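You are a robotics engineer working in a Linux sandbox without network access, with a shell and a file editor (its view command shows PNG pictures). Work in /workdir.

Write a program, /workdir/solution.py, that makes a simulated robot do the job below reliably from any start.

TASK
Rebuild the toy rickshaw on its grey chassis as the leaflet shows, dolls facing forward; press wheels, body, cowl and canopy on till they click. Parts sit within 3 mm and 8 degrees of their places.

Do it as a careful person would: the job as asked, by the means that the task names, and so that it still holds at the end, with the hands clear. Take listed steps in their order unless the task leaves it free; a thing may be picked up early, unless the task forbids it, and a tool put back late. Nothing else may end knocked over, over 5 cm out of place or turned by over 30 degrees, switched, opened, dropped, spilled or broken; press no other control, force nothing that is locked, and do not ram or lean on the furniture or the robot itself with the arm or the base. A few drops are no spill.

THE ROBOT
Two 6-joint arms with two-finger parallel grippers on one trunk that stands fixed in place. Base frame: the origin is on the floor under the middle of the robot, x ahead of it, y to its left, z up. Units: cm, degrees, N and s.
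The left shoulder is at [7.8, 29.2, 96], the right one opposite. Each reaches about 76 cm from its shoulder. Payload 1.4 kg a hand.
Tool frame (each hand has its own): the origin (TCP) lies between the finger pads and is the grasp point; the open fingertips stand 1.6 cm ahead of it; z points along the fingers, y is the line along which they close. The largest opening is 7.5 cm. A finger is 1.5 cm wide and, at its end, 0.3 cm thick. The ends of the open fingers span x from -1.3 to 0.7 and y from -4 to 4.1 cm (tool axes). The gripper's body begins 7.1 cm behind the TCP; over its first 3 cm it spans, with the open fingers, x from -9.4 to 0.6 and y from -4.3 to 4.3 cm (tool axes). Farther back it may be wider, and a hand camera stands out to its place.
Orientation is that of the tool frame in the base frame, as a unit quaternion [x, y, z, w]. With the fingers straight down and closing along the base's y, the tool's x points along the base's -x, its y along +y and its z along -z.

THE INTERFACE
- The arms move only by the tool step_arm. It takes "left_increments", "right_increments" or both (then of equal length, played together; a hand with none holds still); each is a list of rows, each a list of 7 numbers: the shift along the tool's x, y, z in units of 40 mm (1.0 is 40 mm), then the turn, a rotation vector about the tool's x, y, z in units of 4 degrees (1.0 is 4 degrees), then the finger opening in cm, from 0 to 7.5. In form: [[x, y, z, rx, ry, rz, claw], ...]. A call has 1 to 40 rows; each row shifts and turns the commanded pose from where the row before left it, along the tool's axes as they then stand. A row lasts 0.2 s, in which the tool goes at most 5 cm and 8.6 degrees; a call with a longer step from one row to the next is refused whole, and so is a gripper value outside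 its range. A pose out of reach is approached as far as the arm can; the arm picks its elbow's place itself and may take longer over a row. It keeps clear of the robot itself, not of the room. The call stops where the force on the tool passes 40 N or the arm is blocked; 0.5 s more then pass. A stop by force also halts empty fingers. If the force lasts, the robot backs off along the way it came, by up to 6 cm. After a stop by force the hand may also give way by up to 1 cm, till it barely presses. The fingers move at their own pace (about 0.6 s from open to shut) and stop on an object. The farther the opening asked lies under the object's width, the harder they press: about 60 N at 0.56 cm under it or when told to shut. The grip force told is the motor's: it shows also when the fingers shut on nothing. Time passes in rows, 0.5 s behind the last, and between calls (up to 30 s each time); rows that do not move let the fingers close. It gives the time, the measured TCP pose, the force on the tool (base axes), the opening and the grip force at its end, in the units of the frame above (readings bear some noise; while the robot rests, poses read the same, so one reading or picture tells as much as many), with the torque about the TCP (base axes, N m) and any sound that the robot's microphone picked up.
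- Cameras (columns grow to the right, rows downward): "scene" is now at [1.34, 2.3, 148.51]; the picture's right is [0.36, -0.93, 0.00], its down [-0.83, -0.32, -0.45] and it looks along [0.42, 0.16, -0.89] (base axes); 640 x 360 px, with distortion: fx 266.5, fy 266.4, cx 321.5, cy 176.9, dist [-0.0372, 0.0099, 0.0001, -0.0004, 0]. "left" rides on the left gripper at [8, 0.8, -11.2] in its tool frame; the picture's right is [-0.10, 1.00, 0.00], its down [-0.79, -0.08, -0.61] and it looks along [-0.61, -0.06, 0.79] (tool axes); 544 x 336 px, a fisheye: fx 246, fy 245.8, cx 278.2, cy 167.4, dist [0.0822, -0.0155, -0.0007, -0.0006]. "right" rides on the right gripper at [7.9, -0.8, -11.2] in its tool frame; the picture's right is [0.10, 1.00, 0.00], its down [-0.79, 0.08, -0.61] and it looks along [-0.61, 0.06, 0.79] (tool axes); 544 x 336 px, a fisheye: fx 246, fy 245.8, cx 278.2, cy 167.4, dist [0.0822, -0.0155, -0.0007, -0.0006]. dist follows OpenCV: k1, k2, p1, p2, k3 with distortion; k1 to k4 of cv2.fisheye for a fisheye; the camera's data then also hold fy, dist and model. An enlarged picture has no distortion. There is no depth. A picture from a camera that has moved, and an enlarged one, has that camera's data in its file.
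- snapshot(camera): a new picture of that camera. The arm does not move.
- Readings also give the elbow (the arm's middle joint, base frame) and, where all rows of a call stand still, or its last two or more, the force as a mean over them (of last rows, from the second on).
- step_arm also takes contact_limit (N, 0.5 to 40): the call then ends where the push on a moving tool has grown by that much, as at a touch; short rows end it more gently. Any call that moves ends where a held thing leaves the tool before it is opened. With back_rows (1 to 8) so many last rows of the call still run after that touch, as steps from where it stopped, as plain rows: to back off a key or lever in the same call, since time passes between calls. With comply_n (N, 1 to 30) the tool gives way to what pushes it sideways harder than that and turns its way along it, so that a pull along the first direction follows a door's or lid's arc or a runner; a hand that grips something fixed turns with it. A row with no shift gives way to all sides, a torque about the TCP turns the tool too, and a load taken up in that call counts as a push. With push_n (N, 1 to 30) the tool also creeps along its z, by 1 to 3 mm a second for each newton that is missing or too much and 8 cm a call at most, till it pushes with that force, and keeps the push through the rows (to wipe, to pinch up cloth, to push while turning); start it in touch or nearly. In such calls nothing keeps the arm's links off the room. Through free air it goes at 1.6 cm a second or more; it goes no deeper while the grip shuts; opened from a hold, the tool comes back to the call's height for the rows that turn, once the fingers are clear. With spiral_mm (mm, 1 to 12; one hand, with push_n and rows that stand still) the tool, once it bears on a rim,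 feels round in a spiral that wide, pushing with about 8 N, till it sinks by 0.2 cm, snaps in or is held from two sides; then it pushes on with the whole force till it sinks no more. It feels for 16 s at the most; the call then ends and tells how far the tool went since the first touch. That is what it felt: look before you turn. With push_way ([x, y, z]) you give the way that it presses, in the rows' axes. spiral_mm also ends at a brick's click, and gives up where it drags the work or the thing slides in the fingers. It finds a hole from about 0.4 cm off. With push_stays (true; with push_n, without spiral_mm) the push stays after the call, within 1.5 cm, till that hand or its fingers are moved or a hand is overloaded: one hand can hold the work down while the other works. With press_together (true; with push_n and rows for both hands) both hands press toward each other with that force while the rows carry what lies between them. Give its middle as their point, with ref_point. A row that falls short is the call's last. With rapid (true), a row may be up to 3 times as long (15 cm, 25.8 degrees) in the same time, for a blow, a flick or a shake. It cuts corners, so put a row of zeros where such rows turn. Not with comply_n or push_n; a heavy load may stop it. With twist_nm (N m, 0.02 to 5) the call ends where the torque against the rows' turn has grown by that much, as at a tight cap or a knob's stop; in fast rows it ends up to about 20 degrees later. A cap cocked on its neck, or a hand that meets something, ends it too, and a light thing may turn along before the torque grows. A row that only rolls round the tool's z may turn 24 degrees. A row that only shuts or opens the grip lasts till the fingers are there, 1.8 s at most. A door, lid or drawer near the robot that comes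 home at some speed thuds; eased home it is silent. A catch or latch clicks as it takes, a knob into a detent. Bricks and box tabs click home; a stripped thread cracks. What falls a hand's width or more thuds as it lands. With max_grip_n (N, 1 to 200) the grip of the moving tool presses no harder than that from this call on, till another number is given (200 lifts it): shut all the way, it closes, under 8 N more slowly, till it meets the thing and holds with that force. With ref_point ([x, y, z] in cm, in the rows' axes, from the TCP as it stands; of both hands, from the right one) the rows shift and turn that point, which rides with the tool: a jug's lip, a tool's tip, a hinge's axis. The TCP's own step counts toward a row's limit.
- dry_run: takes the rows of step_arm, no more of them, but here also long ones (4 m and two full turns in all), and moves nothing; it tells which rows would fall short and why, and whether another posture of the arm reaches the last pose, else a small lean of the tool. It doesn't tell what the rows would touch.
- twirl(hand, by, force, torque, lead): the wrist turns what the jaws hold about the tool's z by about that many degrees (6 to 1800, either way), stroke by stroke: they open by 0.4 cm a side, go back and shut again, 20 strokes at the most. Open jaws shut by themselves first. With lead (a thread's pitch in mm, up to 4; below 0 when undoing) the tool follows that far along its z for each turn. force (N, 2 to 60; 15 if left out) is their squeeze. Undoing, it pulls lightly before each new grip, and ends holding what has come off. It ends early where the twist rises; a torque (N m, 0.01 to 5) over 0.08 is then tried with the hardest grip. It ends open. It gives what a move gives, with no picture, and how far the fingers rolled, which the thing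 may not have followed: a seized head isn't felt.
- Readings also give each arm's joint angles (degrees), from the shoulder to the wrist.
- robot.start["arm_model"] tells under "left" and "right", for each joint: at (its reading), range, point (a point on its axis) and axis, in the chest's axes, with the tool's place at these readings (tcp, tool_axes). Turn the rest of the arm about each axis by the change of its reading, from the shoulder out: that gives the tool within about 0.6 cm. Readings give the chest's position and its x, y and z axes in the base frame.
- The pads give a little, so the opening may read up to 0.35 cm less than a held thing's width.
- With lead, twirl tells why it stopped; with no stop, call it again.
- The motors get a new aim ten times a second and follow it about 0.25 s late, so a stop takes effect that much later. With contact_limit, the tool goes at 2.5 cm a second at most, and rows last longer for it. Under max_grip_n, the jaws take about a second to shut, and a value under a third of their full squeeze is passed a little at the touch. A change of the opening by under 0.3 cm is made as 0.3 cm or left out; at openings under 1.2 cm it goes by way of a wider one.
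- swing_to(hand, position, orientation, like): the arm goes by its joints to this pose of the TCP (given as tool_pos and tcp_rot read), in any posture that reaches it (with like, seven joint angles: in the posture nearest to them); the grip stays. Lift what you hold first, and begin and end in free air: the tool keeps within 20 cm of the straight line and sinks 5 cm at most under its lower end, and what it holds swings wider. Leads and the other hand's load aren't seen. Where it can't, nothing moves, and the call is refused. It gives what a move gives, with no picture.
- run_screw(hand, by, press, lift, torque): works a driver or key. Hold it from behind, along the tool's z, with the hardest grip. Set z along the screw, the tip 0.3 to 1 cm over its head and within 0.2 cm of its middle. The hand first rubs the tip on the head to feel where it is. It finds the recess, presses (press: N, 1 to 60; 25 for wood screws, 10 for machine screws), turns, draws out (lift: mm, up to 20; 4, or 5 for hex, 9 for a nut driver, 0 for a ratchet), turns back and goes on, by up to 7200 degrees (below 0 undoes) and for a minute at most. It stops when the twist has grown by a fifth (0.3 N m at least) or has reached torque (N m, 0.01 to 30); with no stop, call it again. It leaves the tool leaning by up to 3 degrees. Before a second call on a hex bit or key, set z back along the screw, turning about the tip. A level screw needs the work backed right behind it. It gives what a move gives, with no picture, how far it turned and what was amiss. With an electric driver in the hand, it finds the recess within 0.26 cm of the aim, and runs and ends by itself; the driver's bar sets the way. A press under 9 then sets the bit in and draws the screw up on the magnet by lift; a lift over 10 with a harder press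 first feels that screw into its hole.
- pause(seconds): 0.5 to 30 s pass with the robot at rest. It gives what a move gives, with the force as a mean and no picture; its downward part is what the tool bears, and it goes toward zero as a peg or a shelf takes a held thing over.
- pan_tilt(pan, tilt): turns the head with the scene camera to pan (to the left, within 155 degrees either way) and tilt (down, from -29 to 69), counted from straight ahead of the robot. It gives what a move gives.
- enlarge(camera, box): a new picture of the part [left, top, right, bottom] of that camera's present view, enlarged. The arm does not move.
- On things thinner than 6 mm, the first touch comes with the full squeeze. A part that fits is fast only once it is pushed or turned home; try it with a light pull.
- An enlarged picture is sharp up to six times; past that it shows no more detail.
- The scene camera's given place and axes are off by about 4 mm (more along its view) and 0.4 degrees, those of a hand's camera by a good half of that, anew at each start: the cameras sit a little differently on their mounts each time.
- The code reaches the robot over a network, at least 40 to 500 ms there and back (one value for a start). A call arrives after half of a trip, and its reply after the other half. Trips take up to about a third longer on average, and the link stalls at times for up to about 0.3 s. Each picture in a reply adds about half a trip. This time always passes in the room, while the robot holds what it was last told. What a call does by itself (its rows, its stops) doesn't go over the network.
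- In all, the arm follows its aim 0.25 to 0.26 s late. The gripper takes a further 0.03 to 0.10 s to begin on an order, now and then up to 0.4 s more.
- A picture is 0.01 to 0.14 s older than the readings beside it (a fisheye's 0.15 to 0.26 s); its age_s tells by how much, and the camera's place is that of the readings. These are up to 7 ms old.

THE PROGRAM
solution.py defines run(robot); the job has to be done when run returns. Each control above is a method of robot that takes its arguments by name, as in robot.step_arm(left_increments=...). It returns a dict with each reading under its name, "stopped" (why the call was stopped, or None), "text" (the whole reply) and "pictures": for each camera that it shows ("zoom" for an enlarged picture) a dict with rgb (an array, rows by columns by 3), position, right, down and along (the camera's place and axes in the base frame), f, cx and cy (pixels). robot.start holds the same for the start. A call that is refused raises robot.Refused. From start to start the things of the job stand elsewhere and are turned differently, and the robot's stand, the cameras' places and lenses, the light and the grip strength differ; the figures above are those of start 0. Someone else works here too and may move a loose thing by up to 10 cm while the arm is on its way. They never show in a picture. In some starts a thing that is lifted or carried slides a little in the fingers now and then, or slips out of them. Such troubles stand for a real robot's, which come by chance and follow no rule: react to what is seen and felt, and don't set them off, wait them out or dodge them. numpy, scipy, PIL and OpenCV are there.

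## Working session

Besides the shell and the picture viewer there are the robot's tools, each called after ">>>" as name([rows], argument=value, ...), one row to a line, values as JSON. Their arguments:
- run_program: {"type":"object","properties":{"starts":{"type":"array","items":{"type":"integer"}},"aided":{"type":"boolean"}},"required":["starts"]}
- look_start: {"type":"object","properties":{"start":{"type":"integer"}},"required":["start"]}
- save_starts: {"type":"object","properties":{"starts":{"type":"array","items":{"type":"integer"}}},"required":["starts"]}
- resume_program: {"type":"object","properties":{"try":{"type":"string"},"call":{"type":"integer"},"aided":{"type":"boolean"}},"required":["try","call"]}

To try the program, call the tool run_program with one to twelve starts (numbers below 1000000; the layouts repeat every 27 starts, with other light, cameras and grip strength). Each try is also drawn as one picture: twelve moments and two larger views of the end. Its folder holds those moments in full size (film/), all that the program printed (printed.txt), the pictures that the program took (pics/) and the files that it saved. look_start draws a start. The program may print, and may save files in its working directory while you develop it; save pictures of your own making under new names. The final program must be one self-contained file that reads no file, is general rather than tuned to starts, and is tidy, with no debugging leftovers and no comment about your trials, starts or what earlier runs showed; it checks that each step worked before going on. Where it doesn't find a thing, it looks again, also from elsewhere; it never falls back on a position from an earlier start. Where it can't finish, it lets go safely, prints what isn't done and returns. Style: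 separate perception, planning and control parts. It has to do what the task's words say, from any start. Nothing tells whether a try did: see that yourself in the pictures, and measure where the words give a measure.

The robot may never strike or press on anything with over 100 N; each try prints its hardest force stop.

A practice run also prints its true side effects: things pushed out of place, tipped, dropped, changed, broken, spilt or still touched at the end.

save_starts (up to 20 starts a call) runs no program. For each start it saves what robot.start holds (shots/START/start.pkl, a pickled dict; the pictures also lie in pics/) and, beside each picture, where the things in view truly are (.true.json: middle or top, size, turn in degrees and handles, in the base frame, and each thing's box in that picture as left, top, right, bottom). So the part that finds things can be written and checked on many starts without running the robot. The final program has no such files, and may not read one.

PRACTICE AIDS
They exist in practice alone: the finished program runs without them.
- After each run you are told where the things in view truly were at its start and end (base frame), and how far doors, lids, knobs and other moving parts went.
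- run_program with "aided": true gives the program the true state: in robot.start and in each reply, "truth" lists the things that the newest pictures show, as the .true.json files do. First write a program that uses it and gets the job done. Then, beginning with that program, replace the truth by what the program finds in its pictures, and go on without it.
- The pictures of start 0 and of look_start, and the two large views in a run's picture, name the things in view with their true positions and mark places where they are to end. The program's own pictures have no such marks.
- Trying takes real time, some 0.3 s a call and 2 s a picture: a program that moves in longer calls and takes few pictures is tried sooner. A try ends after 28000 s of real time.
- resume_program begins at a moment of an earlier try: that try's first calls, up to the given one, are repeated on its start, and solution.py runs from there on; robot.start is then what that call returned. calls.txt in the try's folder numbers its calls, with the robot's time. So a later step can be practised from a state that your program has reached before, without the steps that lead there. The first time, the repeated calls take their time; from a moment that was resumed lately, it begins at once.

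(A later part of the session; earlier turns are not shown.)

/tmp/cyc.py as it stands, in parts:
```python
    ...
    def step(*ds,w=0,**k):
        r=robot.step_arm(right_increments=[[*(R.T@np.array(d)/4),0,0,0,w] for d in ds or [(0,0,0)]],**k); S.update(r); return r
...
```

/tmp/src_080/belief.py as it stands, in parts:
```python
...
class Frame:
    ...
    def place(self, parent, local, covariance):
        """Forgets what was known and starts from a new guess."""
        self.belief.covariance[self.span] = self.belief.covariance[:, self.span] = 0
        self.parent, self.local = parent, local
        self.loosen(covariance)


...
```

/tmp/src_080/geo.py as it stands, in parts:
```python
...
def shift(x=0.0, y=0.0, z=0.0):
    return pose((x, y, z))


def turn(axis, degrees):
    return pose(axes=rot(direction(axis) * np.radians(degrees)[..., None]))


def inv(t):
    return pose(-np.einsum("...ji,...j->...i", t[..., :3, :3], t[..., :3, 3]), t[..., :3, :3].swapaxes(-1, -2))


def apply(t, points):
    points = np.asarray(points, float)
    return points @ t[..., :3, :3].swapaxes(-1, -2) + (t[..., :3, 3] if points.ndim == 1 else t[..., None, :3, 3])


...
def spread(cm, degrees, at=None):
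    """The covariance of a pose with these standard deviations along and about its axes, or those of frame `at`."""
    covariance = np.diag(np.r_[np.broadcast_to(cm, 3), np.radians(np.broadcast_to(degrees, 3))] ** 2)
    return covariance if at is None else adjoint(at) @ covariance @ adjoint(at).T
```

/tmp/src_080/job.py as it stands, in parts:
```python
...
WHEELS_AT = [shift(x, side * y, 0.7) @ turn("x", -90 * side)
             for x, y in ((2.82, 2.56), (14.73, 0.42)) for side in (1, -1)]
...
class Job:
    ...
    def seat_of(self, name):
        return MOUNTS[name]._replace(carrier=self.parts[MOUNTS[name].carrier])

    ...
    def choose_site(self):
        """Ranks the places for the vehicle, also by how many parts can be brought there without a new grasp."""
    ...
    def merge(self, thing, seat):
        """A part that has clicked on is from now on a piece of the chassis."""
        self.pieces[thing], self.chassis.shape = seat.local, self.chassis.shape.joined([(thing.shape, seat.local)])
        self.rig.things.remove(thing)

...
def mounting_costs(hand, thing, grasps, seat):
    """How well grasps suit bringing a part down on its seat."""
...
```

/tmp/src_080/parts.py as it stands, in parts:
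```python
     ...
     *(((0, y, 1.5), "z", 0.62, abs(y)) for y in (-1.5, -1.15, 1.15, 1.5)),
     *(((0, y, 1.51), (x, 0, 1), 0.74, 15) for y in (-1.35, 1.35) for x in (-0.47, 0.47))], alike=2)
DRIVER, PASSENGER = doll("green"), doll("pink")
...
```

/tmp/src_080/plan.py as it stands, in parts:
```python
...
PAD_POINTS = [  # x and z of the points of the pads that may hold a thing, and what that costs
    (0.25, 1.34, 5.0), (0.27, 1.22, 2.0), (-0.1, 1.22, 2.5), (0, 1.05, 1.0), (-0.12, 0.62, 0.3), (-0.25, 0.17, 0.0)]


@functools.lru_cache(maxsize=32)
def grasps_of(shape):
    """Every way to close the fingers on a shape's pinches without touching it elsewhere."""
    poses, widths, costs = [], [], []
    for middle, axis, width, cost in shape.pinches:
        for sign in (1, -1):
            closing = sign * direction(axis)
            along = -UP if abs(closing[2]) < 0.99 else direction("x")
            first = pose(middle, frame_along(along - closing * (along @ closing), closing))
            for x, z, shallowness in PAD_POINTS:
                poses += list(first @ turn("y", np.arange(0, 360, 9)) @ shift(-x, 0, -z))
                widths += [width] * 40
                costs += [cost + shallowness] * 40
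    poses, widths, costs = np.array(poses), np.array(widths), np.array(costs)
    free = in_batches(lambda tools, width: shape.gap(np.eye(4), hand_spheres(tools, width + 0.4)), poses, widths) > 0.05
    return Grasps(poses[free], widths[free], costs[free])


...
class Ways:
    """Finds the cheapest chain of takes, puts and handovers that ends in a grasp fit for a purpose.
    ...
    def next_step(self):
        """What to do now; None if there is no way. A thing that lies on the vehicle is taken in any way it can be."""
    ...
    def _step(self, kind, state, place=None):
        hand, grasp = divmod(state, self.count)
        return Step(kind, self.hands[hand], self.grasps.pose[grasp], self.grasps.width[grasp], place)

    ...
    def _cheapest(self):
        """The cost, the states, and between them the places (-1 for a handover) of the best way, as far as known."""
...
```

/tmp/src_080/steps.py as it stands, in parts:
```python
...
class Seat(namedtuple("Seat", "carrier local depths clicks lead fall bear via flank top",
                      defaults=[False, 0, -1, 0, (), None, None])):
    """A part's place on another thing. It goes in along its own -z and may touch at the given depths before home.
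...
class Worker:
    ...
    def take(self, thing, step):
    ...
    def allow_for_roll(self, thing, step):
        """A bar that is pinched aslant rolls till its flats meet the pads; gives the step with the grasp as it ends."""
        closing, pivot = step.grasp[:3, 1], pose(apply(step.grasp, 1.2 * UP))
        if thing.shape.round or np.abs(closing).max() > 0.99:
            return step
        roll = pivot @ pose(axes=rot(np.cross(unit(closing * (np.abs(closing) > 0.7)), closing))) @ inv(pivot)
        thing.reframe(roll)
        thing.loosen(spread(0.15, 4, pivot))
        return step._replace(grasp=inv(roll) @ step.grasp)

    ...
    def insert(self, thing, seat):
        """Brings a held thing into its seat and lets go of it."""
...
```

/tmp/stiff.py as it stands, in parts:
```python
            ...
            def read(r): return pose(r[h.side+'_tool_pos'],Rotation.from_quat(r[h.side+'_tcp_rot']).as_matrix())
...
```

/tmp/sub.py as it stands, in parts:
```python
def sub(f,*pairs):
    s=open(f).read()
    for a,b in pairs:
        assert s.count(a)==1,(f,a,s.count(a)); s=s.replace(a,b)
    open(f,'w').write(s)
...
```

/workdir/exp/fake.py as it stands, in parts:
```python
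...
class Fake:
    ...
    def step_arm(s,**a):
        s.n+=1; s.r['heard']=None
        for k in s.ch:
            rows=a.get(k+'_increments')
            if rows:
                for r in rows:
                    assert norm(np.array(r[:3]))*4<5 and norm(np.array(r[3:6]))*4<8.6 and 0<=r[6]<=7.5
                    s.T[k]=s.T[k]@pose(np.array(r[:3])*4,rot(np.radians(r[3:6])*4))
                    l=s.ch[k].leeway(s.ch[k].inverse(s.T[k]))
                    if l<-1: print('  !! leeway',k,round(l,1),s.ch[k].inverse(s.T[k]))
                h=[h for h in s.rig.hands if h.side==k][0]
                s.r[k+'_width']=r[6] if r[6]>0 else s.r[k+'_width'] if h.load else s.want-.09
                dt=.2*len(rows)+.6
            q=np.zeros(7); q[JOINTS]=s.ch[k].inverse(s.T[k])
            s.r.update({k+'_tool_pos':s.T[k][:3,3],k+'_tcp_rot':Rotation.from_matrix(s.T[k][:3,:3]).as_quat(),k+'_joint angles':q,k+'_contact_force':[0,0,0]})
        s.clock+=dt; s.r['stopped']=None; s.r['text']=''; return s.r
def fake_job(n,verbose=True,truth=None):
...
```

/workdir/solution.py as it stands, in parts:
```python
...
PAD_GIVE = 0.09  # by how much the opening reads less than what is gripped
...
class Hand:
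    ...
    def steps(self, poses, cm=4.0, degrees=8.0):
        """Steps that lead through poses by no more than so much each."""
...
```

```bash
cd /workdir && python - <<'EOF'
exec(open('/tmp/sub.py').read())
sub('src/parts.py',("for y in (-1.35, 1.35) for x in (-0.47, 0.47))]","for y in (-1.75, 1.75) for x in (-0.52, -0.47, 0.47, 0.52))]"))
sub('src/steps.py',('''"""A bar that is pinched aslant rolls till its flats meet the pads; gives the step with the grasp as it ends."""''','''"""A bar pinched aslant may roll till its flats meet the pads; gives the step with the grasp as it ends."""'''),
("if thing.shape.round or np.abs(closing).max() > 0.99:","if thing.shape.round or np.abs(closing).max() > 0.99 or step.hand.width + PAD_GIVE > step.width - 0.06:"))
EOF
sed 's/s.want-.09$/s.want-.09-.17*(abs(s.want-.74)<.001)/' exp/fake.py > exp/fake2.py; diff exp/fake.py exp/fake2.py | wc -l
(python exp/fake2.py v 21 > /tmp/f21.txt 2>&1 &) ; python exp/fake.py v 102 > /tmp/f102.txt 2>&1; sleep 5; grep "handlebar\|built\|Not done" /tmp/f102.txt /tmp/f21.txt | cut -c1-420; python exp/build.py /workdir/solution.py | grep -v " top"; cp solution.py /tmp/built_086.py; rm -rf /tmp/src_086; cp -r src /tmp/src_086; diff solution.py /tmp/built_078.py
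```

```text
4
/tmp/f102.txt:   take handlebar right w 0.74 at [0.36 1.88 1.69] z [-0.84  0.31 -0.44] x [-0.27 -0.95 -0.14] 
/tmp/f102.txt:The rickshaw is built.
/tmp/f102.txt:102 [54. 14.] -160 mem 311 cpu 143 sim 645 calls 380 pics 142 tL:chassis pL:chassis tR:chassis tL:wheel tL:wheel pR:chassis tR:chassis tL:wheel tL:wheel pR:chassis tL:chassis pL:chassis tL:body tL:cowl pL:cowl tL:cowl tL:seat pL:seat tL:seat tL:bench tR:canopy pR:canopy tR:handlebar tR:driver pR:driver tL:driver tL:passenger pL:passenger tL:passenger tL:canopy pL:canopy tL:canopy tR:suitcase pR:suitcase
3588 lines 120
unused []
503c503
<      *(((0, y, 1.51), (x, 0, 1), 0.74, 15) for y in (-1.75, 1.75) for x in (-0.52, -0.47, 0.47, 0.52))], alike=2)
---
>      *(((0, y, 1.51), (x, 0, 1), 0.74, 15) for y in (-1.35, 1.35) for x in (-0.62, -0.47, 0.47, 0.62))], alike=2)
2732c2732
<         """A bar pinched aslant may roll till its flats meet the pads; gives the step with the grasp as it ends."""
---
>         """A bar that is pinched aslant rolls till its flats meet the pads; gives the step with the grasp as it ends."""
2734c2734
<         if thing.shape.round or np.abs(closing).max() > 0.99 or step.hand.width + PAD_GIVE > step.width - 0.06:
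---
>         if thing.shape.round or np.abs(closing).max() > 0.99:
```

```bash
cd /workdir && pkill -f fake2.py; python - <<'EOF'
exec(open('/tmp/sub.py').read())
sub('src/parts.py',("0.74, 15) for y in (-1.75, 1.75) for x in (-0.52, -0.47, 0.47, 0.52))]","0.74, 16) for y in (-1.75, 1.75) for x in (-0.53, -0.47, 0.47, 0.53))]"))
sub('src/plan.py',("(-0.25, 0.17, 0.0)]\n","(-0.25, 0.17, 0.0)]\nRISKIEST = 17  # what a pinch and its point of the pads may cost together\n"),
("for x, z, shallowness in PAD_POINTS:","for x, z, shallowness in [point for point in PAD_POINTS if cost + point[2] <= RISKIEST]:"))
EOF
(python exp/fake2.py v 21 > /tmp/f21.txt 2>&1 &) ; python exp/fake.py v 102 > /tmp/f102.txt 2>&1; while pgrep -f exp/fake2.py >/dev/null && [ $((i++)) -lt 20 ]; do sleep 3; done; grep "handlebar\|built\|Not done" /tmp/f102.txt /tmp/f21.txt | cut -c1-420; python exp/build.py /workdir/solution.py | grep -v " top"; cp solution.py /tmp/built_086.py; rm -rf /tmp/src_086; cp -r src /tmp/src_086
```

```text
/tmp/f102.txt:   take handlebar right w 0.74 at [0.04 1.75 1.53] z [-0.88  0.   -0.47] x [0. 1. 0.] 
/tmp/f102.txt:The rickshaw is built.
/tmp/f102.txt:102 [54. 14.] -160 mem 311 cpu 143 sim 648 calls 379 pics 142 tL:chassis pL:chassis tR:chassis tL:wheel tL:wheel pR:chassis tR:chassis tL:wheel tL:wheel pR:chassis tL:chassis pL:chassis tL:body tL:cowl pL:cowl tL:cowl tL:seat pL:seat tL:seat tL:bench tR:canopy pR:canopy tR:driver pR:driver tR:handlebar tL:driver tL:passenger pL:passenger tL:passenger tL:canopy pL:canopy tL:canopy tR:suitcase pR:suitcase
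/tmp/f21.txt:   take handlebar right w 0.74 at [0.04 1.75 1.53] z [-0.88  0.   -0.47] x [0. 1. 0.] 
/tmp/f21.txt:   hand_over handlebar left w 0.62 at [-0.01 -1.55  1.5 ] z [0.16 0.99 0.  ] x [-0.99  0.16  0.  ] [52.37 13.34 84.37]
/tmp/f21.txt:   hand_over handlebar right w 0.62 at [-0.05  1.5   1.5 ] z [1. 0. 0.] x [ 0. -1.  0.] [65.43 11.79 91.15]
/tmp/f21.txt:   put handlebar right w 0.62 at [-0.05  1.5   1.5 ] z [1. 0. 0.] x [ 0. -1.  0.] [ 45.92 -20.54  74.5 ]
/tmp/f21.txt:   take handlebar right w 3.4 at [-0.39  0.    1.51] z [ 0.89  0.   -0.45] x [-0.45  0.   -0.89] 
/tmp/f21.txt:The rickshaw is built.
/tmp/f21.txt:21 [54. 14.] -160 mem 311 cpu 150 sim 703 calls 410 pics 151 tL:chassis pL:chassis tR:chassis tL:wheel tL:wheel pR:chassis tR:chassis tL:wheel tL:wheel pR:chassis tL:chassis pL:chassis tL:body tL:cowl pL:cowl tL:cowl tL:seat pL:seat tL:seat tL:bench tR:canopy pR:canopy tR:driver pR:driver tR:handlebar hL:handlebar hR:handlebar pR:handlebar tR:handlebar tL:driver tL:passenger pL:passenger tL:passenger tL:
3589 lines 120
unused []
```

```bash
cd /workdir && sed -n 281,306p src/plan.py; cat > /tmp/p10.py <<'EOF'
import sys; sys.argv=['x']; sys.path.insert(0,'/workdir/exp')
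from fake2 import *
robot,job=fake_job(21); rig=job.rig; job.choose_site(); P=job.parts; ch=job.chassis; th=P['handlebar']
for w,at in zip(job.wheels,WHEELS_AT): job.merge(w,Seat(ch,at,()))
for n in 'body','cowl': job.merge(P[n],job.seat_of(n))
ch.place(rig.table,shift(50.6,11.5,0)@turn('z',-119)@shift(-7.5,0,1.05),spread(.1,1))
P['canopy'].found=P['driver'].found=P['seat'].found=False
seat=job.seat_of('handlebar'); seats=[seat._replace(local=seat.local@turn('z',s)) for s in(0,180)]
purpose=lambda who,g: np.min([mounting_costs(who,th,g,s) for s in seats],0)
print([(r[2].round(2),round(s,1)) for r,s in th.shape.rests])
def show():
    W=Ways(rig,th,purpose,rig.hands); st=W.next_step(); c,states,vias=W._cheapest(); print('cost',c,vias)
    for s in states: x=W._step(None,s); print('  ',x.hand.side,x.width,apply(x.grasp,(0,0,1)),x.grasp[:3,2],'start',W.start[s],'grip',W.grip_costs[s],'end',W.end_costs[s],'visit',W.visits[:,s].min())
    for s in np.flatnonzero(np.isfinite(W.start)): x=W._step(None,s); print('   cand',apply(x.grasp,(0,0,1)),x.grasp[:3,2],f'{W.start[s]:.1f} end {W.end_costs[s]:.1f} visit {W.visits[:,s].min():.1f}')
    return st
st=show(); job.worker.take(th,st); print(apply(inv(th.local),(0,0,1.52)),inv(th.local)[:3,2]); show()
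EOF
time python /tmp/p10.py
```

```text
        astray = not self.holder and self.thing.parent is not self.rig.table
        return self._step("take", self.start.argmin()) if astray and np.isfinite(self.start.min()) else None

    def _step(self, kind, state, place=None):
        hand, grasp = divmod(state, self.count)
        return Step(kind, self.hands[hand], self.grasps.pose[grasp], self.grasps.width[grasp], place)

    def _visits(self, places):
        return np.hstack([visit_costs(hand, self.thing.shape, self.grasps, places) for hand in self.hands])

    def _crowded(self, place, costs):
        return np.concatenate([room.crowding(part, place @ self.grasps.pose, self.grasps.width)
                               for room, part in zip(self.rooms, costs.reshape(len(self.hands), -1))])

    def _add_places(self):
        for rest, steadiness in self.thing.shape.rests:
            places, costs = free_places(self.rig, self.thing, rest @ inv(self.spin)) if steadiness >= 8 else ([], [])
            if len(places):
                self.places, self.visits = np.r_[self.places, places], np.r_[self.visits, self._visits(places)]
                self.place_costs = np.r_[self.place_costs, costs + self.PUT + penalty(steadiness, 18, 8) / 2]

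    def _add_passes(self):
        if len(self.hands) == 2:
            firm, present = np.flatnonzero(self.grasps.cost < 3.5), np.flatnonzero(np.isinf(self.grasps.cost))
            self.handy = np.union1d(np.random.default_rng(0).permutation(firm)[:500], present)
            along = self.grasps.pose[self.handy, :3, 2]
[(array([ 1. , -0.1,  0. ,  0.5]), np.float64(8.8)), (array([-1. ,  0.1,  0. ,  0.5]), np.float64(8.8)), (array([ 0.  ,  0.  , -1.  ,  1.83]), np.float64(6.6)), (array([0. , 0. , 1. , 0.9]), np.float64(4.5))]
cost 42.87744016535426 []
   right 0.74 [0.04 1.75 1.53] [-0.88  0.   -0.47] start 23.71580836487234 grip 17.0 end 19.161631800481917 visit inf
   cand [ 0.04 -1.77  1.53] [-0.79  0.45 -0.42] 26.1 end 21.2 visit inf
   cand [ 0.04 -1.77  1.53] [-0.84  0.31 -0.45] 25.3 end 20.3 visit inf
   cand [-0.35 -1.75  1.32] [-0.84  0.31 -0.45] 26.9 end 21.7 visit inf
   cand [ 0.04 -1.75  1.53] [-0.88  0.   -0.47] 25.6 end 20.1 visit inf
   cand [ 0.04 -1.74  1.53] [-0.87 -0.16 -0.46] 26.2 end 19.5 visit inf
   cand [-0.34 -1.63  1.33] [-0.88  0.   -0.47] 26.8 end 21.3 visit inf
   cand [-0.35 -1.69  1.33] [-0.87 -0.16 -0.46] 27.5 end 20.8 visit inf
   cand [ 0.04 -1.76  1.53] [-0.89  0.16 -0.42] 29.8 end 20.3 visit inf
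   cand [ 0.05 -1.75  1.53] [-0.91  0.   -0.43] 26.9 end 21.6 visit inf
   cand [ 0.04 -1.74  1.53] [-0.89 -0.16 -0.42] 27.7 end 20.8 visit inf
   cand [0.04 1.73 1.53] [-0.79  0.45 -0.42] 25.5 end 20.3 visit inf
   cand [0.04 1.75 1.53] [-0.88  0.   -0.47] 23.7 end 19.2 visit inf
   cand [0.05 1.75 1.53] [-0.91  0.   -0.43] 26.3 end 20.5 visit inf
   take handlebar right w 0.74 at [0.04 1.75 1.53] z [-0.88  0.   -0.47] x [0. 1. 0.] 
[-0.45  1.75  1.43] [-1.    0.   -0.02]
cost 52.1903950034371 [-1, -1, 70]
   right 0.57 [0.07 1.75 1.44] [-1.    0.   -0.02] start 0.0 grip inf end inf visit inf
   left 0.62 [-0.01 -1.55  1.5 ] [0.16 0.99 0.  ] start inf grip 2.5 end inf visit inf
   right 0.62 [-0.05  1.5   1.5 ] [1. 0. 0.] start inf grip 2.5 end inf visit 0.020227953220051133
   right 3.4 [-0.39  0.    1.51] [ 0.89  0.   -0.45] start inf grip 3.75 end 2.0079737428521502 visit 0.47433205195290895
   cand [0.07 1.75 1.44] [-1.    0.   -0.02] 0.0 end inf visit inf
real	0m11.894s
user	0m20.127s
sys	0m0.388s
```

```bash
cd /workdir && cp /tmp/src_078/steps.py src/steps.py && python - <<'EOF'
exec(open('/tmp/sub.py').read())
sub('src/parts.py',("*(((0, y, 1.51), (x, 0, 1), 0.74, 16) for y in (-1.75, 1.75) for x in (-0.53, -0.47, 0.47, 0.53))]","*(((0, 1.75 * end, 1.51), (x * end, 0, 1), 0.74, 16) for end in (-1, 1) for x in (0.47, 0.53))]"))
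EOF
python /tmp/p10.py; python exp/build.py /workdir/solution.py | grep -v " top"; cp solution.py /tmp/built_086.py; rm -rf /tmp/src_086; cp -r src /tmp/src_086; diff solution.py /tmp/built_078.py
```

```text
[(array([ 1. , -0.1,  0. ,  0.5]), np.float64(8.8)), (array([-1. ,  0.1,  0. ,  0.5]), np.float64(8.8)), (array([ 0.  ,  0.  , -1.  ,  1.83]), np.float64(6.6)), (array([0. , 0. , 1. , 0.9]), np.float64(4.5))]
cost 45.64104245024534 []
   right 0.74 [ 0.04 -1.77  1.53] [-0.84  0.31 -0.45] start 25.333866786188494 grip 17.0 end 20.30717566405684 visit inf
   cand [ 0.04 -1.76  1.53] [-0.89  0.16 -0.42] 29.8 end 20.3 visit inf
   cand [ 0.05 -1.75  1.53] [-0.91  0.   -0.43] 26.9 end 21.6 visit inf
   cand [ 0.04 -1.74  1.53] [-0.89 -0.16 -0.42] 27.7 end 20.8 visit inf
   cand [ 0.04 -1.77  1.53] [-0.79  0.45 -0.42] 26.1 end 21.2 visit inf
   cand [ 0.04 -1.77  1.53] [-0.84  0.31 -0.45] 25.3 end 20.3 visit inf
   cand [-0.35 -1.75  1.32] [-0.84  0.31 -0.45] 26.9 end 21.7 visit inf
   cand [ 0.04 -1.75  1.53] [-0.88  0.   -0.47] 25.6 end 20.1 visit inf
   cand [ 0.04 -1.74  1.53] [-0.87 -0.16 -0.46] 26.2 end 19.5 visit inf
   cand [-0.34 -1.63  1.33] [-0.88  0.   -0.47] 26.8 end 21.3 visit inf
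   cand [-0.35 -1.69  1.33] [-0.87 -0.16 -0.46] 27.5 end 20.8 visit inf
   take handlebar right w 0.74 at [ 0.04 -1.77  1.53] z [-0.84  0.31 -0.45] x [-0.27 -0.95 -0.14] 
[-0.43 -1.6   1.44] [-0.95  0.31 -0.02]
cost 15.084152520776385 [32]
   right 0.57 [ 0.06 -1.77  1.45] [-0.95  0.31 -0.02] start 0.0 grip inf end inf visit 0.09543666614096283
   right 3.4 [0.39 0.   1.51] [-0.89  0.   -0.45] start inf grip 3.75 end 2.007973742936682 visit 0.4743320519530727
   cand [ 0.06 -1.77  1.45] [-0.95  0.31 -0.02] 0.0 end inf visit 0.1
3589 lines 120
unused []
503c503
<      *(((0, 1.75 * end, 1.51), (x * end, 0, 1), 0.74, 16) for end in (-1, 1) for x in (0.47, 0.53))], alike=2)
---
>      *(((0, y, 1.51), (x, 0, 1), 0.74, 15) for y in (-1.35, 1.35) for x in (-0.62, -0.47, 0.47, 0.62))], alike=2)
1980d1979
< RISKIEST = 17  # what a pinch and its point of the pads may cost together
1992c1991
<             for x, z, shallowness in [point for point in PAD_POINTS if cost + point[2] <= RISKIEST]:
---
>             for x, z, shallowness in PAD_POINTS:
```

>>> run_program(starts=[399,426])

```text
start 399: the program ran to its end; ended at 1724 s after 1241 calls; force stops 0; side effects: none; picture: runs/086_start399/film.png
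truly, at the start (base frame, cm): rickshaw chassis middle [52.5, 20.8, 75.0], turned -176.0 degrees; rear bench middle [68.6, 42.5, 76.4], turned -95.0 degrees; passenger doll middle [67.9, 34.6, 76.4], turned -95.0 degrees; driver seat middle [57.7, -0.3, 76.0], turned -90.0 degrees; driver doll middle [66.8, -8.2, 76.4], turned 97.0 degrees; handlebar middle [76.4, -6.0, 75.3], turned -145.0 degrees; toy suitcase middle [55.4, -20.7, 75.2], turned -117.0 degrees; rickshaw wheel middle [59.7, 54.9, 74.9], turned -95.0 degrees; rickshaw wheel middle [59.1, 48.0, 74.9], turned -95.0 degrees; rickshaw wheel middle [58.4, 41.0, 74.9], turned -95.0 degrees; rickshaw wheel middle [57.8, 34.0, 74.9], turned -95.0 degrees; rear body middle [69.5, 52.1, 76.0], turned -95.0 degrees; front cowl middle [67.9, -1.7, 75.7], turned -90.0 degrees; rickshaw canopy middle [67.9, -17.2, 77.6], turned -90.0 degrees
truly, at the end (base frame, cm): rickshaw chassis middle [55.8, 14.6, 76.0], turned -157.0 degrees; rear bench middle [61.0, 16.7, 79.1], turned -156.0 degrees; passenger doll middle [60.7, 16.5, 80.4], turned -156.0 degrees; driver seat middle [54.8, 14.1, 77.8], turned -157.0 degrees; driver doll middle [54.7, 14.0, 80.2], turned -156.0 degrees; handlebar middle [52.6, 13.3, 79.4], turned -158.0 degrees; toy suitcase middle [58.6, 15.8, 85.3], turned -156.0 degrees; rickshaw wheel middle [48.9, 12.7, 75.7], turned 23.0 degrees; rickshaw wheel middle [49.7, 10.9, 75.7], turned -157.0 degrees; rickshaw wheel middle [61.4, 13.6, 75.7], turned 23.0 degrees; rear body middle [59.6, 16.2, 77.8], turned -157.0 degrees; front cowl middle [50.7, 12.4, 77.6], turned -157.0 degrees; rickshaw canopy middle [57.0, 15.0, 82.1], turned -156.0 degrees
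Trying to mount wheel 3: the wheel is not where it was
Trying to mount wheel 4: the hands can't meet
Trying to mount the canopy: the canopy meets something on its way down
The rickshaw is built.

start 426: the program ran to its end; ended at 1512 s after 1048 calls; force stops 0; side effects: none; picture: runs/086_start426/film.png
truly, at the start (base frame, cm): rickshaw chassis middle [52.6, 20.8, 75.0], turned -176.0 degrees; rear bench middle [68.6, 42.5, 76.4], turned -95.0 degrees; passenger doll middle [67.9, 34.5, 76.4], turned -95.0 degrees; driver seat middle [57.7, -0.4, 76.0], turned -90.0 degrees; driver doll middle [66.8, -8.2, 76.4], turned 97.0 degrees; handlebar middle [76.4, -6.1, 75.3], turned -145.0 degrees; toy suitcase middle [55.4, -20.7, 75.2], turned -117.0 degrees; rickshaw wheel middle [59.8, 54.9, 74.9], turned -95.0 degrees; rickshaw wheel middle [59.1, 47.9, 74.9], turned -95.0 degrees; rickshaw wheel middle [58.4, 41.0, 74.9], turned -95.0 degrees; rickshaw wheel middle [57.8, 34.0, 74.9], turned -95.0 degrees; rear body middle [69.5, 52.1, 76.0], turned -95.0 degrees; front cowl middle [67.9, -1.7, 75.7], turned -90.0 degrees; rickshaw canopy middle [67.9, -17.3, 77.6], turned -90.0 degrees
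truly, at the end (base frame, cm): rickshaw chassis middle [56.3, 14.2, 76.0], turned -160.0 degrees; rear bench middle [61.6, 16.2, 79.1], turned -159.0 degrees; passenger doll middle [61.2, 16.1, 80.4], turned -159.0 degrees; driver seat middle [55.3, 13.8, 77.8], turned -160.0 degrees; driver doll middle [55.1, 13.7, 80.2], turned -161.0 degrees; handlebar middle [53.1, 13.0, 79.4], turned -160.0 degrees; toy suitcase middle [59.2, 15.2, 85.3], turned -160.0 degrees; rickshaw wheel middle [49.4, 12.6, 75.7], turned -160.0 degrees; rickshaw wheel middle [50.0, 10.8, 75.7], turned -160.0 degrees; rickshaw wheel middle [59.7, 18.7, 75.7], turned -155.0 degrees; rickshaw wheel middle [61.8, 13.0, 75.7], turned 20.0 degrees; rear body middle [60.2, 15.6, 77.8], turned -159.0 degrees; front cowl middle [51.2, 12.3, 77.6], turned -159.0 degrees; rickshaw canopy middle [57.6, 14.6, 82.1], turned -159.0 degrees
Trying to mount wheel 4: the hands can't meet
Trying to stand the chassis on its wheels: the left hand has no free way
The rickshaw is built.
```

```bash
cd /workdir; for r in runs/078_start* runs/081_start* runs/086_start*; do echo $r $(stat -c %y $r/solution.py | cut -c12-19) $(ls -tr $r/pics/*.png | sed -n '1p;$p' | xargs stat -c %y | cut -c12-19) $(stat -c %y $r/film.png | cut -c12-19) $(wc -l < $r/calls.txt) $(ls $r/pics/*.png | wc -l); done; ps aux --sort=-%cpu | head -5 | cut -c1-150; df -h /workdir | tail -1; free -m | head -2
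```

```text
runs/078_start300 04:36:58 00:00:00 00:00:00 00:00:00 871 314
runs/078_start303 04:36:57 00:00:00 00:00:00 00:00:00 780 294
runs/078_start306 04:37:07 00:00:00 00:00:00 00:00:00 757 280
runs/078_start309 04:36:58 00:00:00 00:00:00 00:00:00 834 290
runs/078_start318 04:36:58 00:00:00 00:00:00 00:00:00 988 411
runs/081_start129 05:44:11 00:00:00 00:00:00 00:00:00 1542 844
runs/081_start210 05:44:11 00:00:00 00:00:00 00:00:00 865 349
runs/081_start345 05:44:09 00:00:00 00:00:00 00:00:00 988 307
runs/081_start372 05:44:11 00:00:00 00:00:00 00:00:00 1203 398
runs/086_start399 07:33:33 00:00:00 00:00:00 00:00:00 1241 436
runs/086_start426 07:33:33 00:00:00 00:00:00 00:00:00 1048 327
USER       PID %CPU %MEM    VSZ   RSS TTY      STAT START   TIME COMMAND
agent    10422  3.1  0.0   5632  2728 ?        S    08:25   0:00 bash /dev/fd/3
root         1  0.5  0.3  66264 13696 ?        S<Ll Jan02   3:33 /process_api --firecracker-init --addr 0.0.0.0:2024 --max-ws-buffer-size 32768 --bloc
root      9858  0.3  0.0      0     0 ?        I    07:23   0:11 [kdamond.0]
/dev/vda        252G   18G   64G  22% /
               total        used        free      shared  buff/cache   available
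Mem:            3984         361        3573          13         324        3623
```

View /workdir/runs/086_start399/film.png

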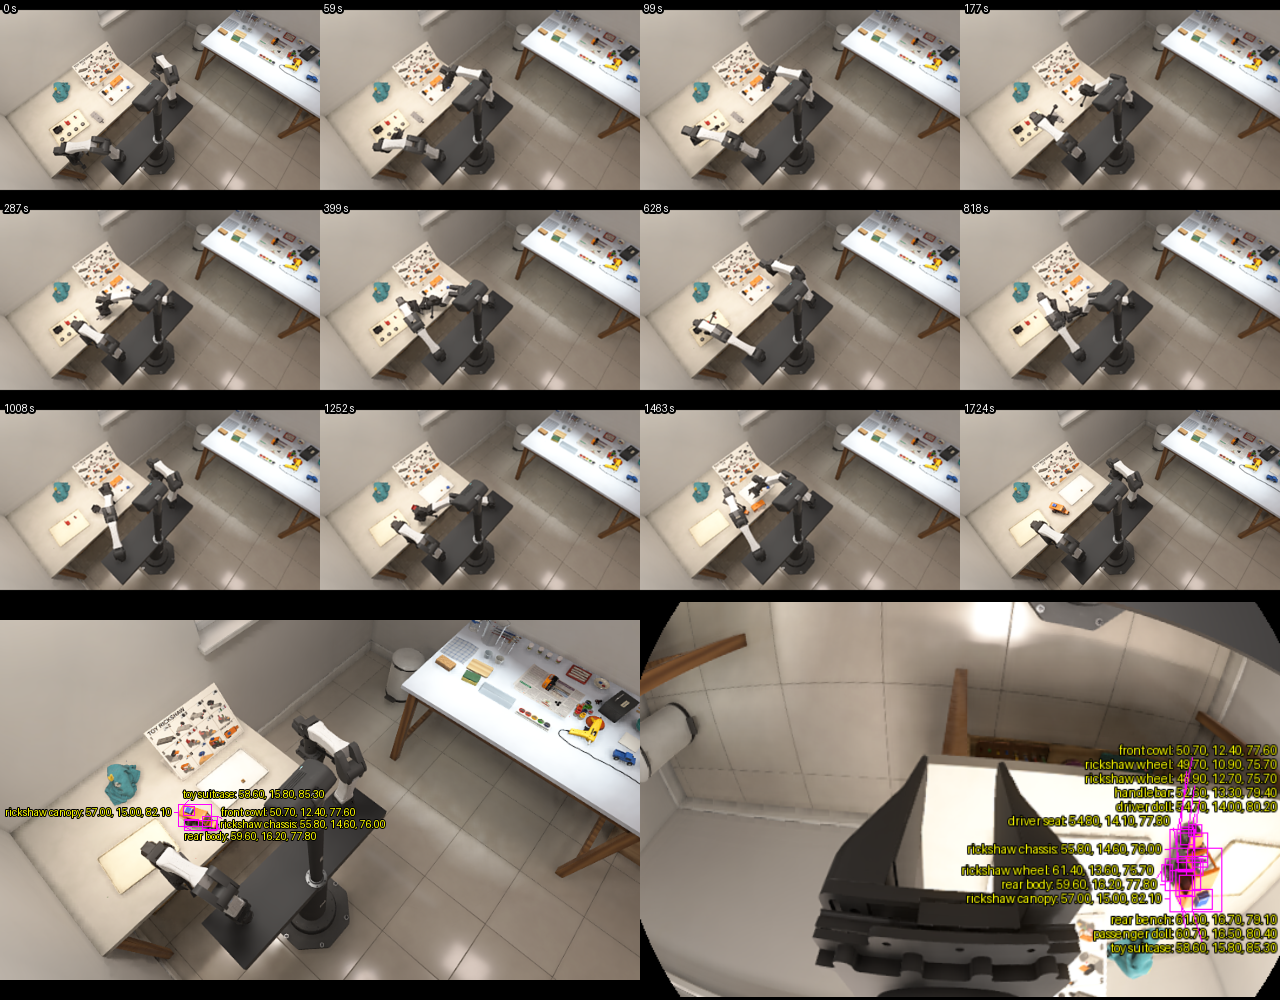

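>>> run_program(starts=[312,315,321,324])

```text
start 312: the program ran to its end; ended at 1500 s after 958 calls; force stops 0; side effects: none; picture: runs/087_start312/film.png
truly, at the start (base frame, cm): rickshaw chassis middle [49.6, 18.3, 75.0], turned -14.0 degrees; rear bench middle [60.6, 44.4, 76.4], turned -81.0 degrees; passenger doll middle [61.8, 36.5, 76.4], turned -81.0 degrees; driver seat middle [47.6, -3.0, 76.0], turned -92.0 degrees; driver doll middle [60.6, -10.5, 76.4], turned 57.0 degrees; handlebar middle [44.9, -20.7, 75.7], turned -61.0 degrees; toy suitcase middle [50.4, -21.5, 75.2], turned -119.0 degrees; rickshaw wheel middle [49.0, 54.2, 74.9], turned -81.0 degrees; rickshaw wheel middle [50.1, 47.3, 74.9], turned -81.0 degrees; rickshaw wheel middle [51.1, 40.4, 74.9], turned -81.0 degrees; rickshaw wheel middle [52.2, 33.5, 74.9], turned -81.0 degrees; rear body middle [59.2, 53.9, 76.0], turned -81.0 degrees; front cowl middle [57.7, -4.6, 75.7], turned -92.0 degrees; rickshaw canopy middle [57.1, -20.4, 77.6], turned 88.0 degrees; cream parts tray middle [56.3, 44.7, 74.7], turned -81.0 degrees; white parts tray middle [52.5, -14.3, 74.8], turned -92.0 degrees
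truly, at the end (base frame, cm): rickshaw chassis middle [45.1, 10.6, 76.0], turned -179.0 degrees; rear bench middle [50.8, 10.8, 79.1], turned -179.0 degrees; passenger doll middle [50.3, 10.8, 80.4], turned -174.0 degrees; driver seat middle [43.9, 10.6, 77.8], turned -180.0 degrees; driver doll middle [43.8, 10.7, 80.2], turned -179.0 degrees; handlebar middle [41.6, 10.6, 79.4], turned 1.0 degrees; toy suitcase middle [48.1, 10.7, 85.3], turned -179.0 degrees; rickshaw wheel middle [38.0, 11.5, 75.7], turned 1.0 degrees; rickshaw wheel middle [38.0, 9.5, 75.7], turned 1.0 degrees; rickshaw wheel middle [49.9, 7.6, 75.7], turned 1.0 degrees; rear body middle [49.2, 10.7, 77.8], turned -179.0 degrees; front cowl middle [39.6, 10.5, 77.6], turned -180.0 degrees; rickshaw canopy middle [46.4, 10.7, 82.1], turned -179.0 degrees; cream parts tray middle [56.3, 44.7, 74.7], turned -81.0 degrees; white parts tray middle [52.5, -14.3, 74.8], turned -92.0 degrees
Trying to mount the canopy: the canopy was not gripped as planned
Trying to mount the canopy: the canopy meets something on its way down
Trying to mount the canopy: the canopy meets something on its way down
The rickshaw is built.

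start 315: the program ran to its end; ended at 1023 s after 768 calls; force stops 0; side effects: none; picture: runs/087_start315/film.png
truly, at the start (base frame, cm): rickshaw chassis middle [49.5, 8.3, 75.0], turned -12.0 degrees; rear bench middle [49.0, 38.8, 76.4], turned -78.0 degrees; passenger doll middle [50.7, 31.0, 76.4], turned -78.0 degrees; driver seat middle [38.1, -3.7, 76.0], turned -90.0 degrees; driver doll middle [40.0, -20.4, 76.4], turned 59.0 degrees; handlebar middle [37.2, -12.2, 75.7], turned -35.0 degrees; toy suitcase middle [36.0, -22.9, 75.2], turned -99.0 degrees; rickshaw wheel middle [36.8, 48.0, 74.9], turned -78.0 degrees; rickshaw wheel middle [38.3, 41.1, 74.9], turned -78.0 degrees; rickshaw wheel middle [39.8, 34.3, 74.9], turned -78.0 degrees; rickshaw wheel middle [41.2, 27.4, 74.9], turned -78.0 degrees; rear body middle [47.0, 48.2, 76.0], turned -78.0 degrees; front cowl middle [48.4, -5.0, 75.7], turned -90.0 degrees; rickshaw canopy middle [48.2, -23.2, 77.6], turned 85.0 degrees; white parts tray middle [43.4, -14.8, 74.8], turned -90.0 degrees; cream parts tray middle [44.7, 38.9, 74.7], turned -78.0 degrees
truly, at the end (base frame, cm): rickshaw chassis middle [35.3, 9.4, 76.0], turned -180.0 degrees; rear bench middle [40.9, 9.5, 79.1], turned -180.0 degrees; passenger doll middle [40.6, 9.4, 80.4], turned -179.0 degrees; driver seat middle [34.2, 9.4, 77.8], turned -180.0 degrees; driver doll middle [34.1, 9.3, 80.2], turned -180.0 degrees; handlebar middle [31.9, 9.4, 79.4], turned -1.0 degrees; toy suitcase middle [38.4, 9.4, 85.3], turned 180.0 degrees; rickshaw wheel middle [28.2, 10.4, 75.7], turned 0.0 degrees; rickshaw wheel middle [28.2, 8.4, 75.7], turned 0.0 degrees; rickshaw wheel middle [40.0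, 12.5, 75.7], turned -180.0 degrees; rickshaw wheel middle [40.0, 6.4, 75.7], turned 0.0 degrees; rear body middle [39.5, 9.4, 77.8], turned -180.0 degrees; front cowl middle [29.8, 9.4, 77.6], turned -179.0 degrees; rickshaw canopy middle [36.6, 9.4, 82.1], turned 180.0 degrees; cream parts tray middle [44.7, 38.9, 74.7], turned -78.0 degrees; white parts tray middle [43.4, -14.8, 74.8], turned -90.0 degrees
Trying to mount the bench: the bench is not where it was
The rickshaw is built.

start 321: the program ran to its end; ended at 1566 s after 935 calls; force stops 0; side effects: none; picture: runs/087_start321/film.png
truly, at the start (base frame, cm): rickshaw chassis middle [39.0, 4.9, 75.0], turned -65.0 degrees; rear bench middle [55.4, 32.5, 76.4], turned -90.0 degrees; passenger doll middle [55.5, 24.5, 76.4], turned -90.0 degrees; driver seat middle [41.6, -10.1, 76.0], turned -87.0 degrees; driver doll middle [54.7, -34.7, 76.4], turned 177.0 degrees; handlebar middle [40.7, -19.9, 75.7], turned 33.0 degrees; toy suitcase middle [55.7, -28.5, 75.2], turned 59.0 degrees; rickshaw wheel middle [45.4, 44.0, 74.9], turned -90.0 degrees; rickshaw wheel middle [45.4, 37.0, 74.9], turned -90.0 degrees; rickshaw wheel middle [45.4, 30.0, 74.9], turned -90.0 degrees; rickshaw wheel middle [45.5, 23.0, 74.9], turned -90.0 degrees; rear body middle [55.4, 42.1, 76.0], turned -90.0 degrees; front cowl middle [51.8, -10.9, 75.7], turned -87.0 degrees; rickshaw canopy middle [54.1, -18.5, 77.5], turned 9.0 degrees; cream parts tray middle [51.2, 33.5, 74.7], turned -90.0 degrees; white parts tray middle [47.4, -21.0, 74.8], turned -87.0 degrees
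truly, at the end (base frame, cm): rickshaw chassis middle [40.0, 2.0, 76.0], turned -166.0 degrees; rear bench middle [45.5, 3.4, 79.1], turned -167.0 degrees; passenger doll middle [45.1, 3.3, 80.4], turned -166.0 degrees; driver seat middle [39.0, 1.7, 77.8], turned -166.0 degrees; driver doll middle [38.9, 1.7, 80.2], turned -168.0 degrees; handlebar middle [36.6, 1.2, 79.4], turned -169.0 degrees; toy suitcase middle [43.0, 2.8, 85.3], turned 14.0 degrees; rickshaw wheel middle [33.0, 1.3, 75.7], turned 14.0 degrees; rickshaw wheel middle [33.4, -0.6, 75.7], turned 14.0 degrees; rickshaw wheel middle [43.9, 6.2, 75.7], turned 14.0 degrees; rickshaw wheel middle [45.4, 0.2, 75.7], turned 14.0 degrees; rear body middle [44.1, 3.1, 77.8], turned -166.0 degrees; front cowl middle [34.7, 0.7, 77.6], turned -166.0 degrees; rickshaw canopy middle [41.3, 2.4, 82.1], turned -166.0 degrees; cream parts tray middle [51.2, 33.5, 74.7], turned -90.0 degrees; white parts tray middle [47.4, -21.0, 74.8], turned -87.0 degrees
Trying to mount the canopy: the left hand has no free way
Trying to mount the canopy: the canopy meets something on its way down
Trying to mount the canopy: the canopy does not sink into its place
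Trying to mount the canopy: the canopy meets something on its way down
The rickshaw is built.

start 324: the program ran to its end; ended at 1546 s after 906 calls; force stops 0; side effects: none; picture: runs/087_start324/film.png
truly, at the start (base frame, cm): rickshaw chassis middle [34.5, 14.9, 75.0], turned -17.0 degrees; rear bench middle [48.3, 48.0, 76.4], turned -82.0 degrees; passenger doll middle [49.4, 40.1, 76.4], turned -82.0 degrees; driver seat middle [39.2, 0.0, 76.0], turned -91.0 degrees; driver doll middle [34.3, -22.9, 76.4], turned 77.0 degrees; handlebar middle [52.2, -5.7, 74.9], turned -90.0 degrees; toy suitcase middle [43.2, -23.0, 75.2], turned 90.0 degrees; rickshaw wheel middle [36.7, 57.9, 74.9], turned -82.0 degrees; rickshaw wheel middle [37.7, 51.0, 74.9], turned -82.0 degrees; rickshaw wheel middle [38.7, 44.0, 74.9], turned -82.0 degrees; rickshaw wheel middle [39.8, 37.1, 74.9], turned -82.0 degrees; rear body middle [46.8, 57.5, 76.0], turned -82.0 degrees; front cowl middle [49.4, -1.5, 75.7], turned -91.0 degrees; rickshaw canopy middle [49.1, -17.0, 77.6], turned -91.0 degrees; white parts tray middle [44.2, -11.2, 74.8], turned -91.0 degrees; cream parts tray middle [44.0, 48.4, 74.7], turned -82.0 degrees
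truly, at the end (base frame, cm): rickshaw chassis middle [36.0, 13.6, 76.0], turned -178.0 degrees; rear bench middle [41.7, 13.9, 79.1], turned -177.0 degrees; passenger doll middle [41.3, 13.9, 80.4], turned -177.0 degrees; driver seat middle [34.9, 13.6, 77.8], turned -177.0 degrees; driver doll middle [34.7, 13.6, 80.2], turned -177.0 degrees; handlebar middle [32.6, 13.5, 79.4], turned -178.0 degrees; toy suitcase middle [39.1, 13.7, 85.3], turned 3.0 degrees; rickshaw wheel middle [28.9, 14.2, 75.7], turned 2.0 degrees; rickshaw wheel middle [29.0, 12.3, 75.7], turned 2.0 degrees; rickshaw wheel middle [40.8, 10.7, 75.7], turned 2.0 degrees; rear body middle [40.1, 13.7, 77.8], turned -177.0 degrees; front cowl middle [30.5, 13.3, 77.6], turned -177.0 degrees; rickshaw canopy middle [37.3, 13.6, 82.1], turned -177.0 degrees; cream parts tray middle [44.0, 48.4, 74.7], turned -82.0 degrees; white parts tray middle [44.2, -11.2, 74.8], turned -91.0 degrees
Trying to mount the handlebar: the left hand has no free way
Trying to mount the handlebar: the left hand has no free way
Trying to mount the canopy: the canopy meets something on its way down
The rickshaw is built.
```

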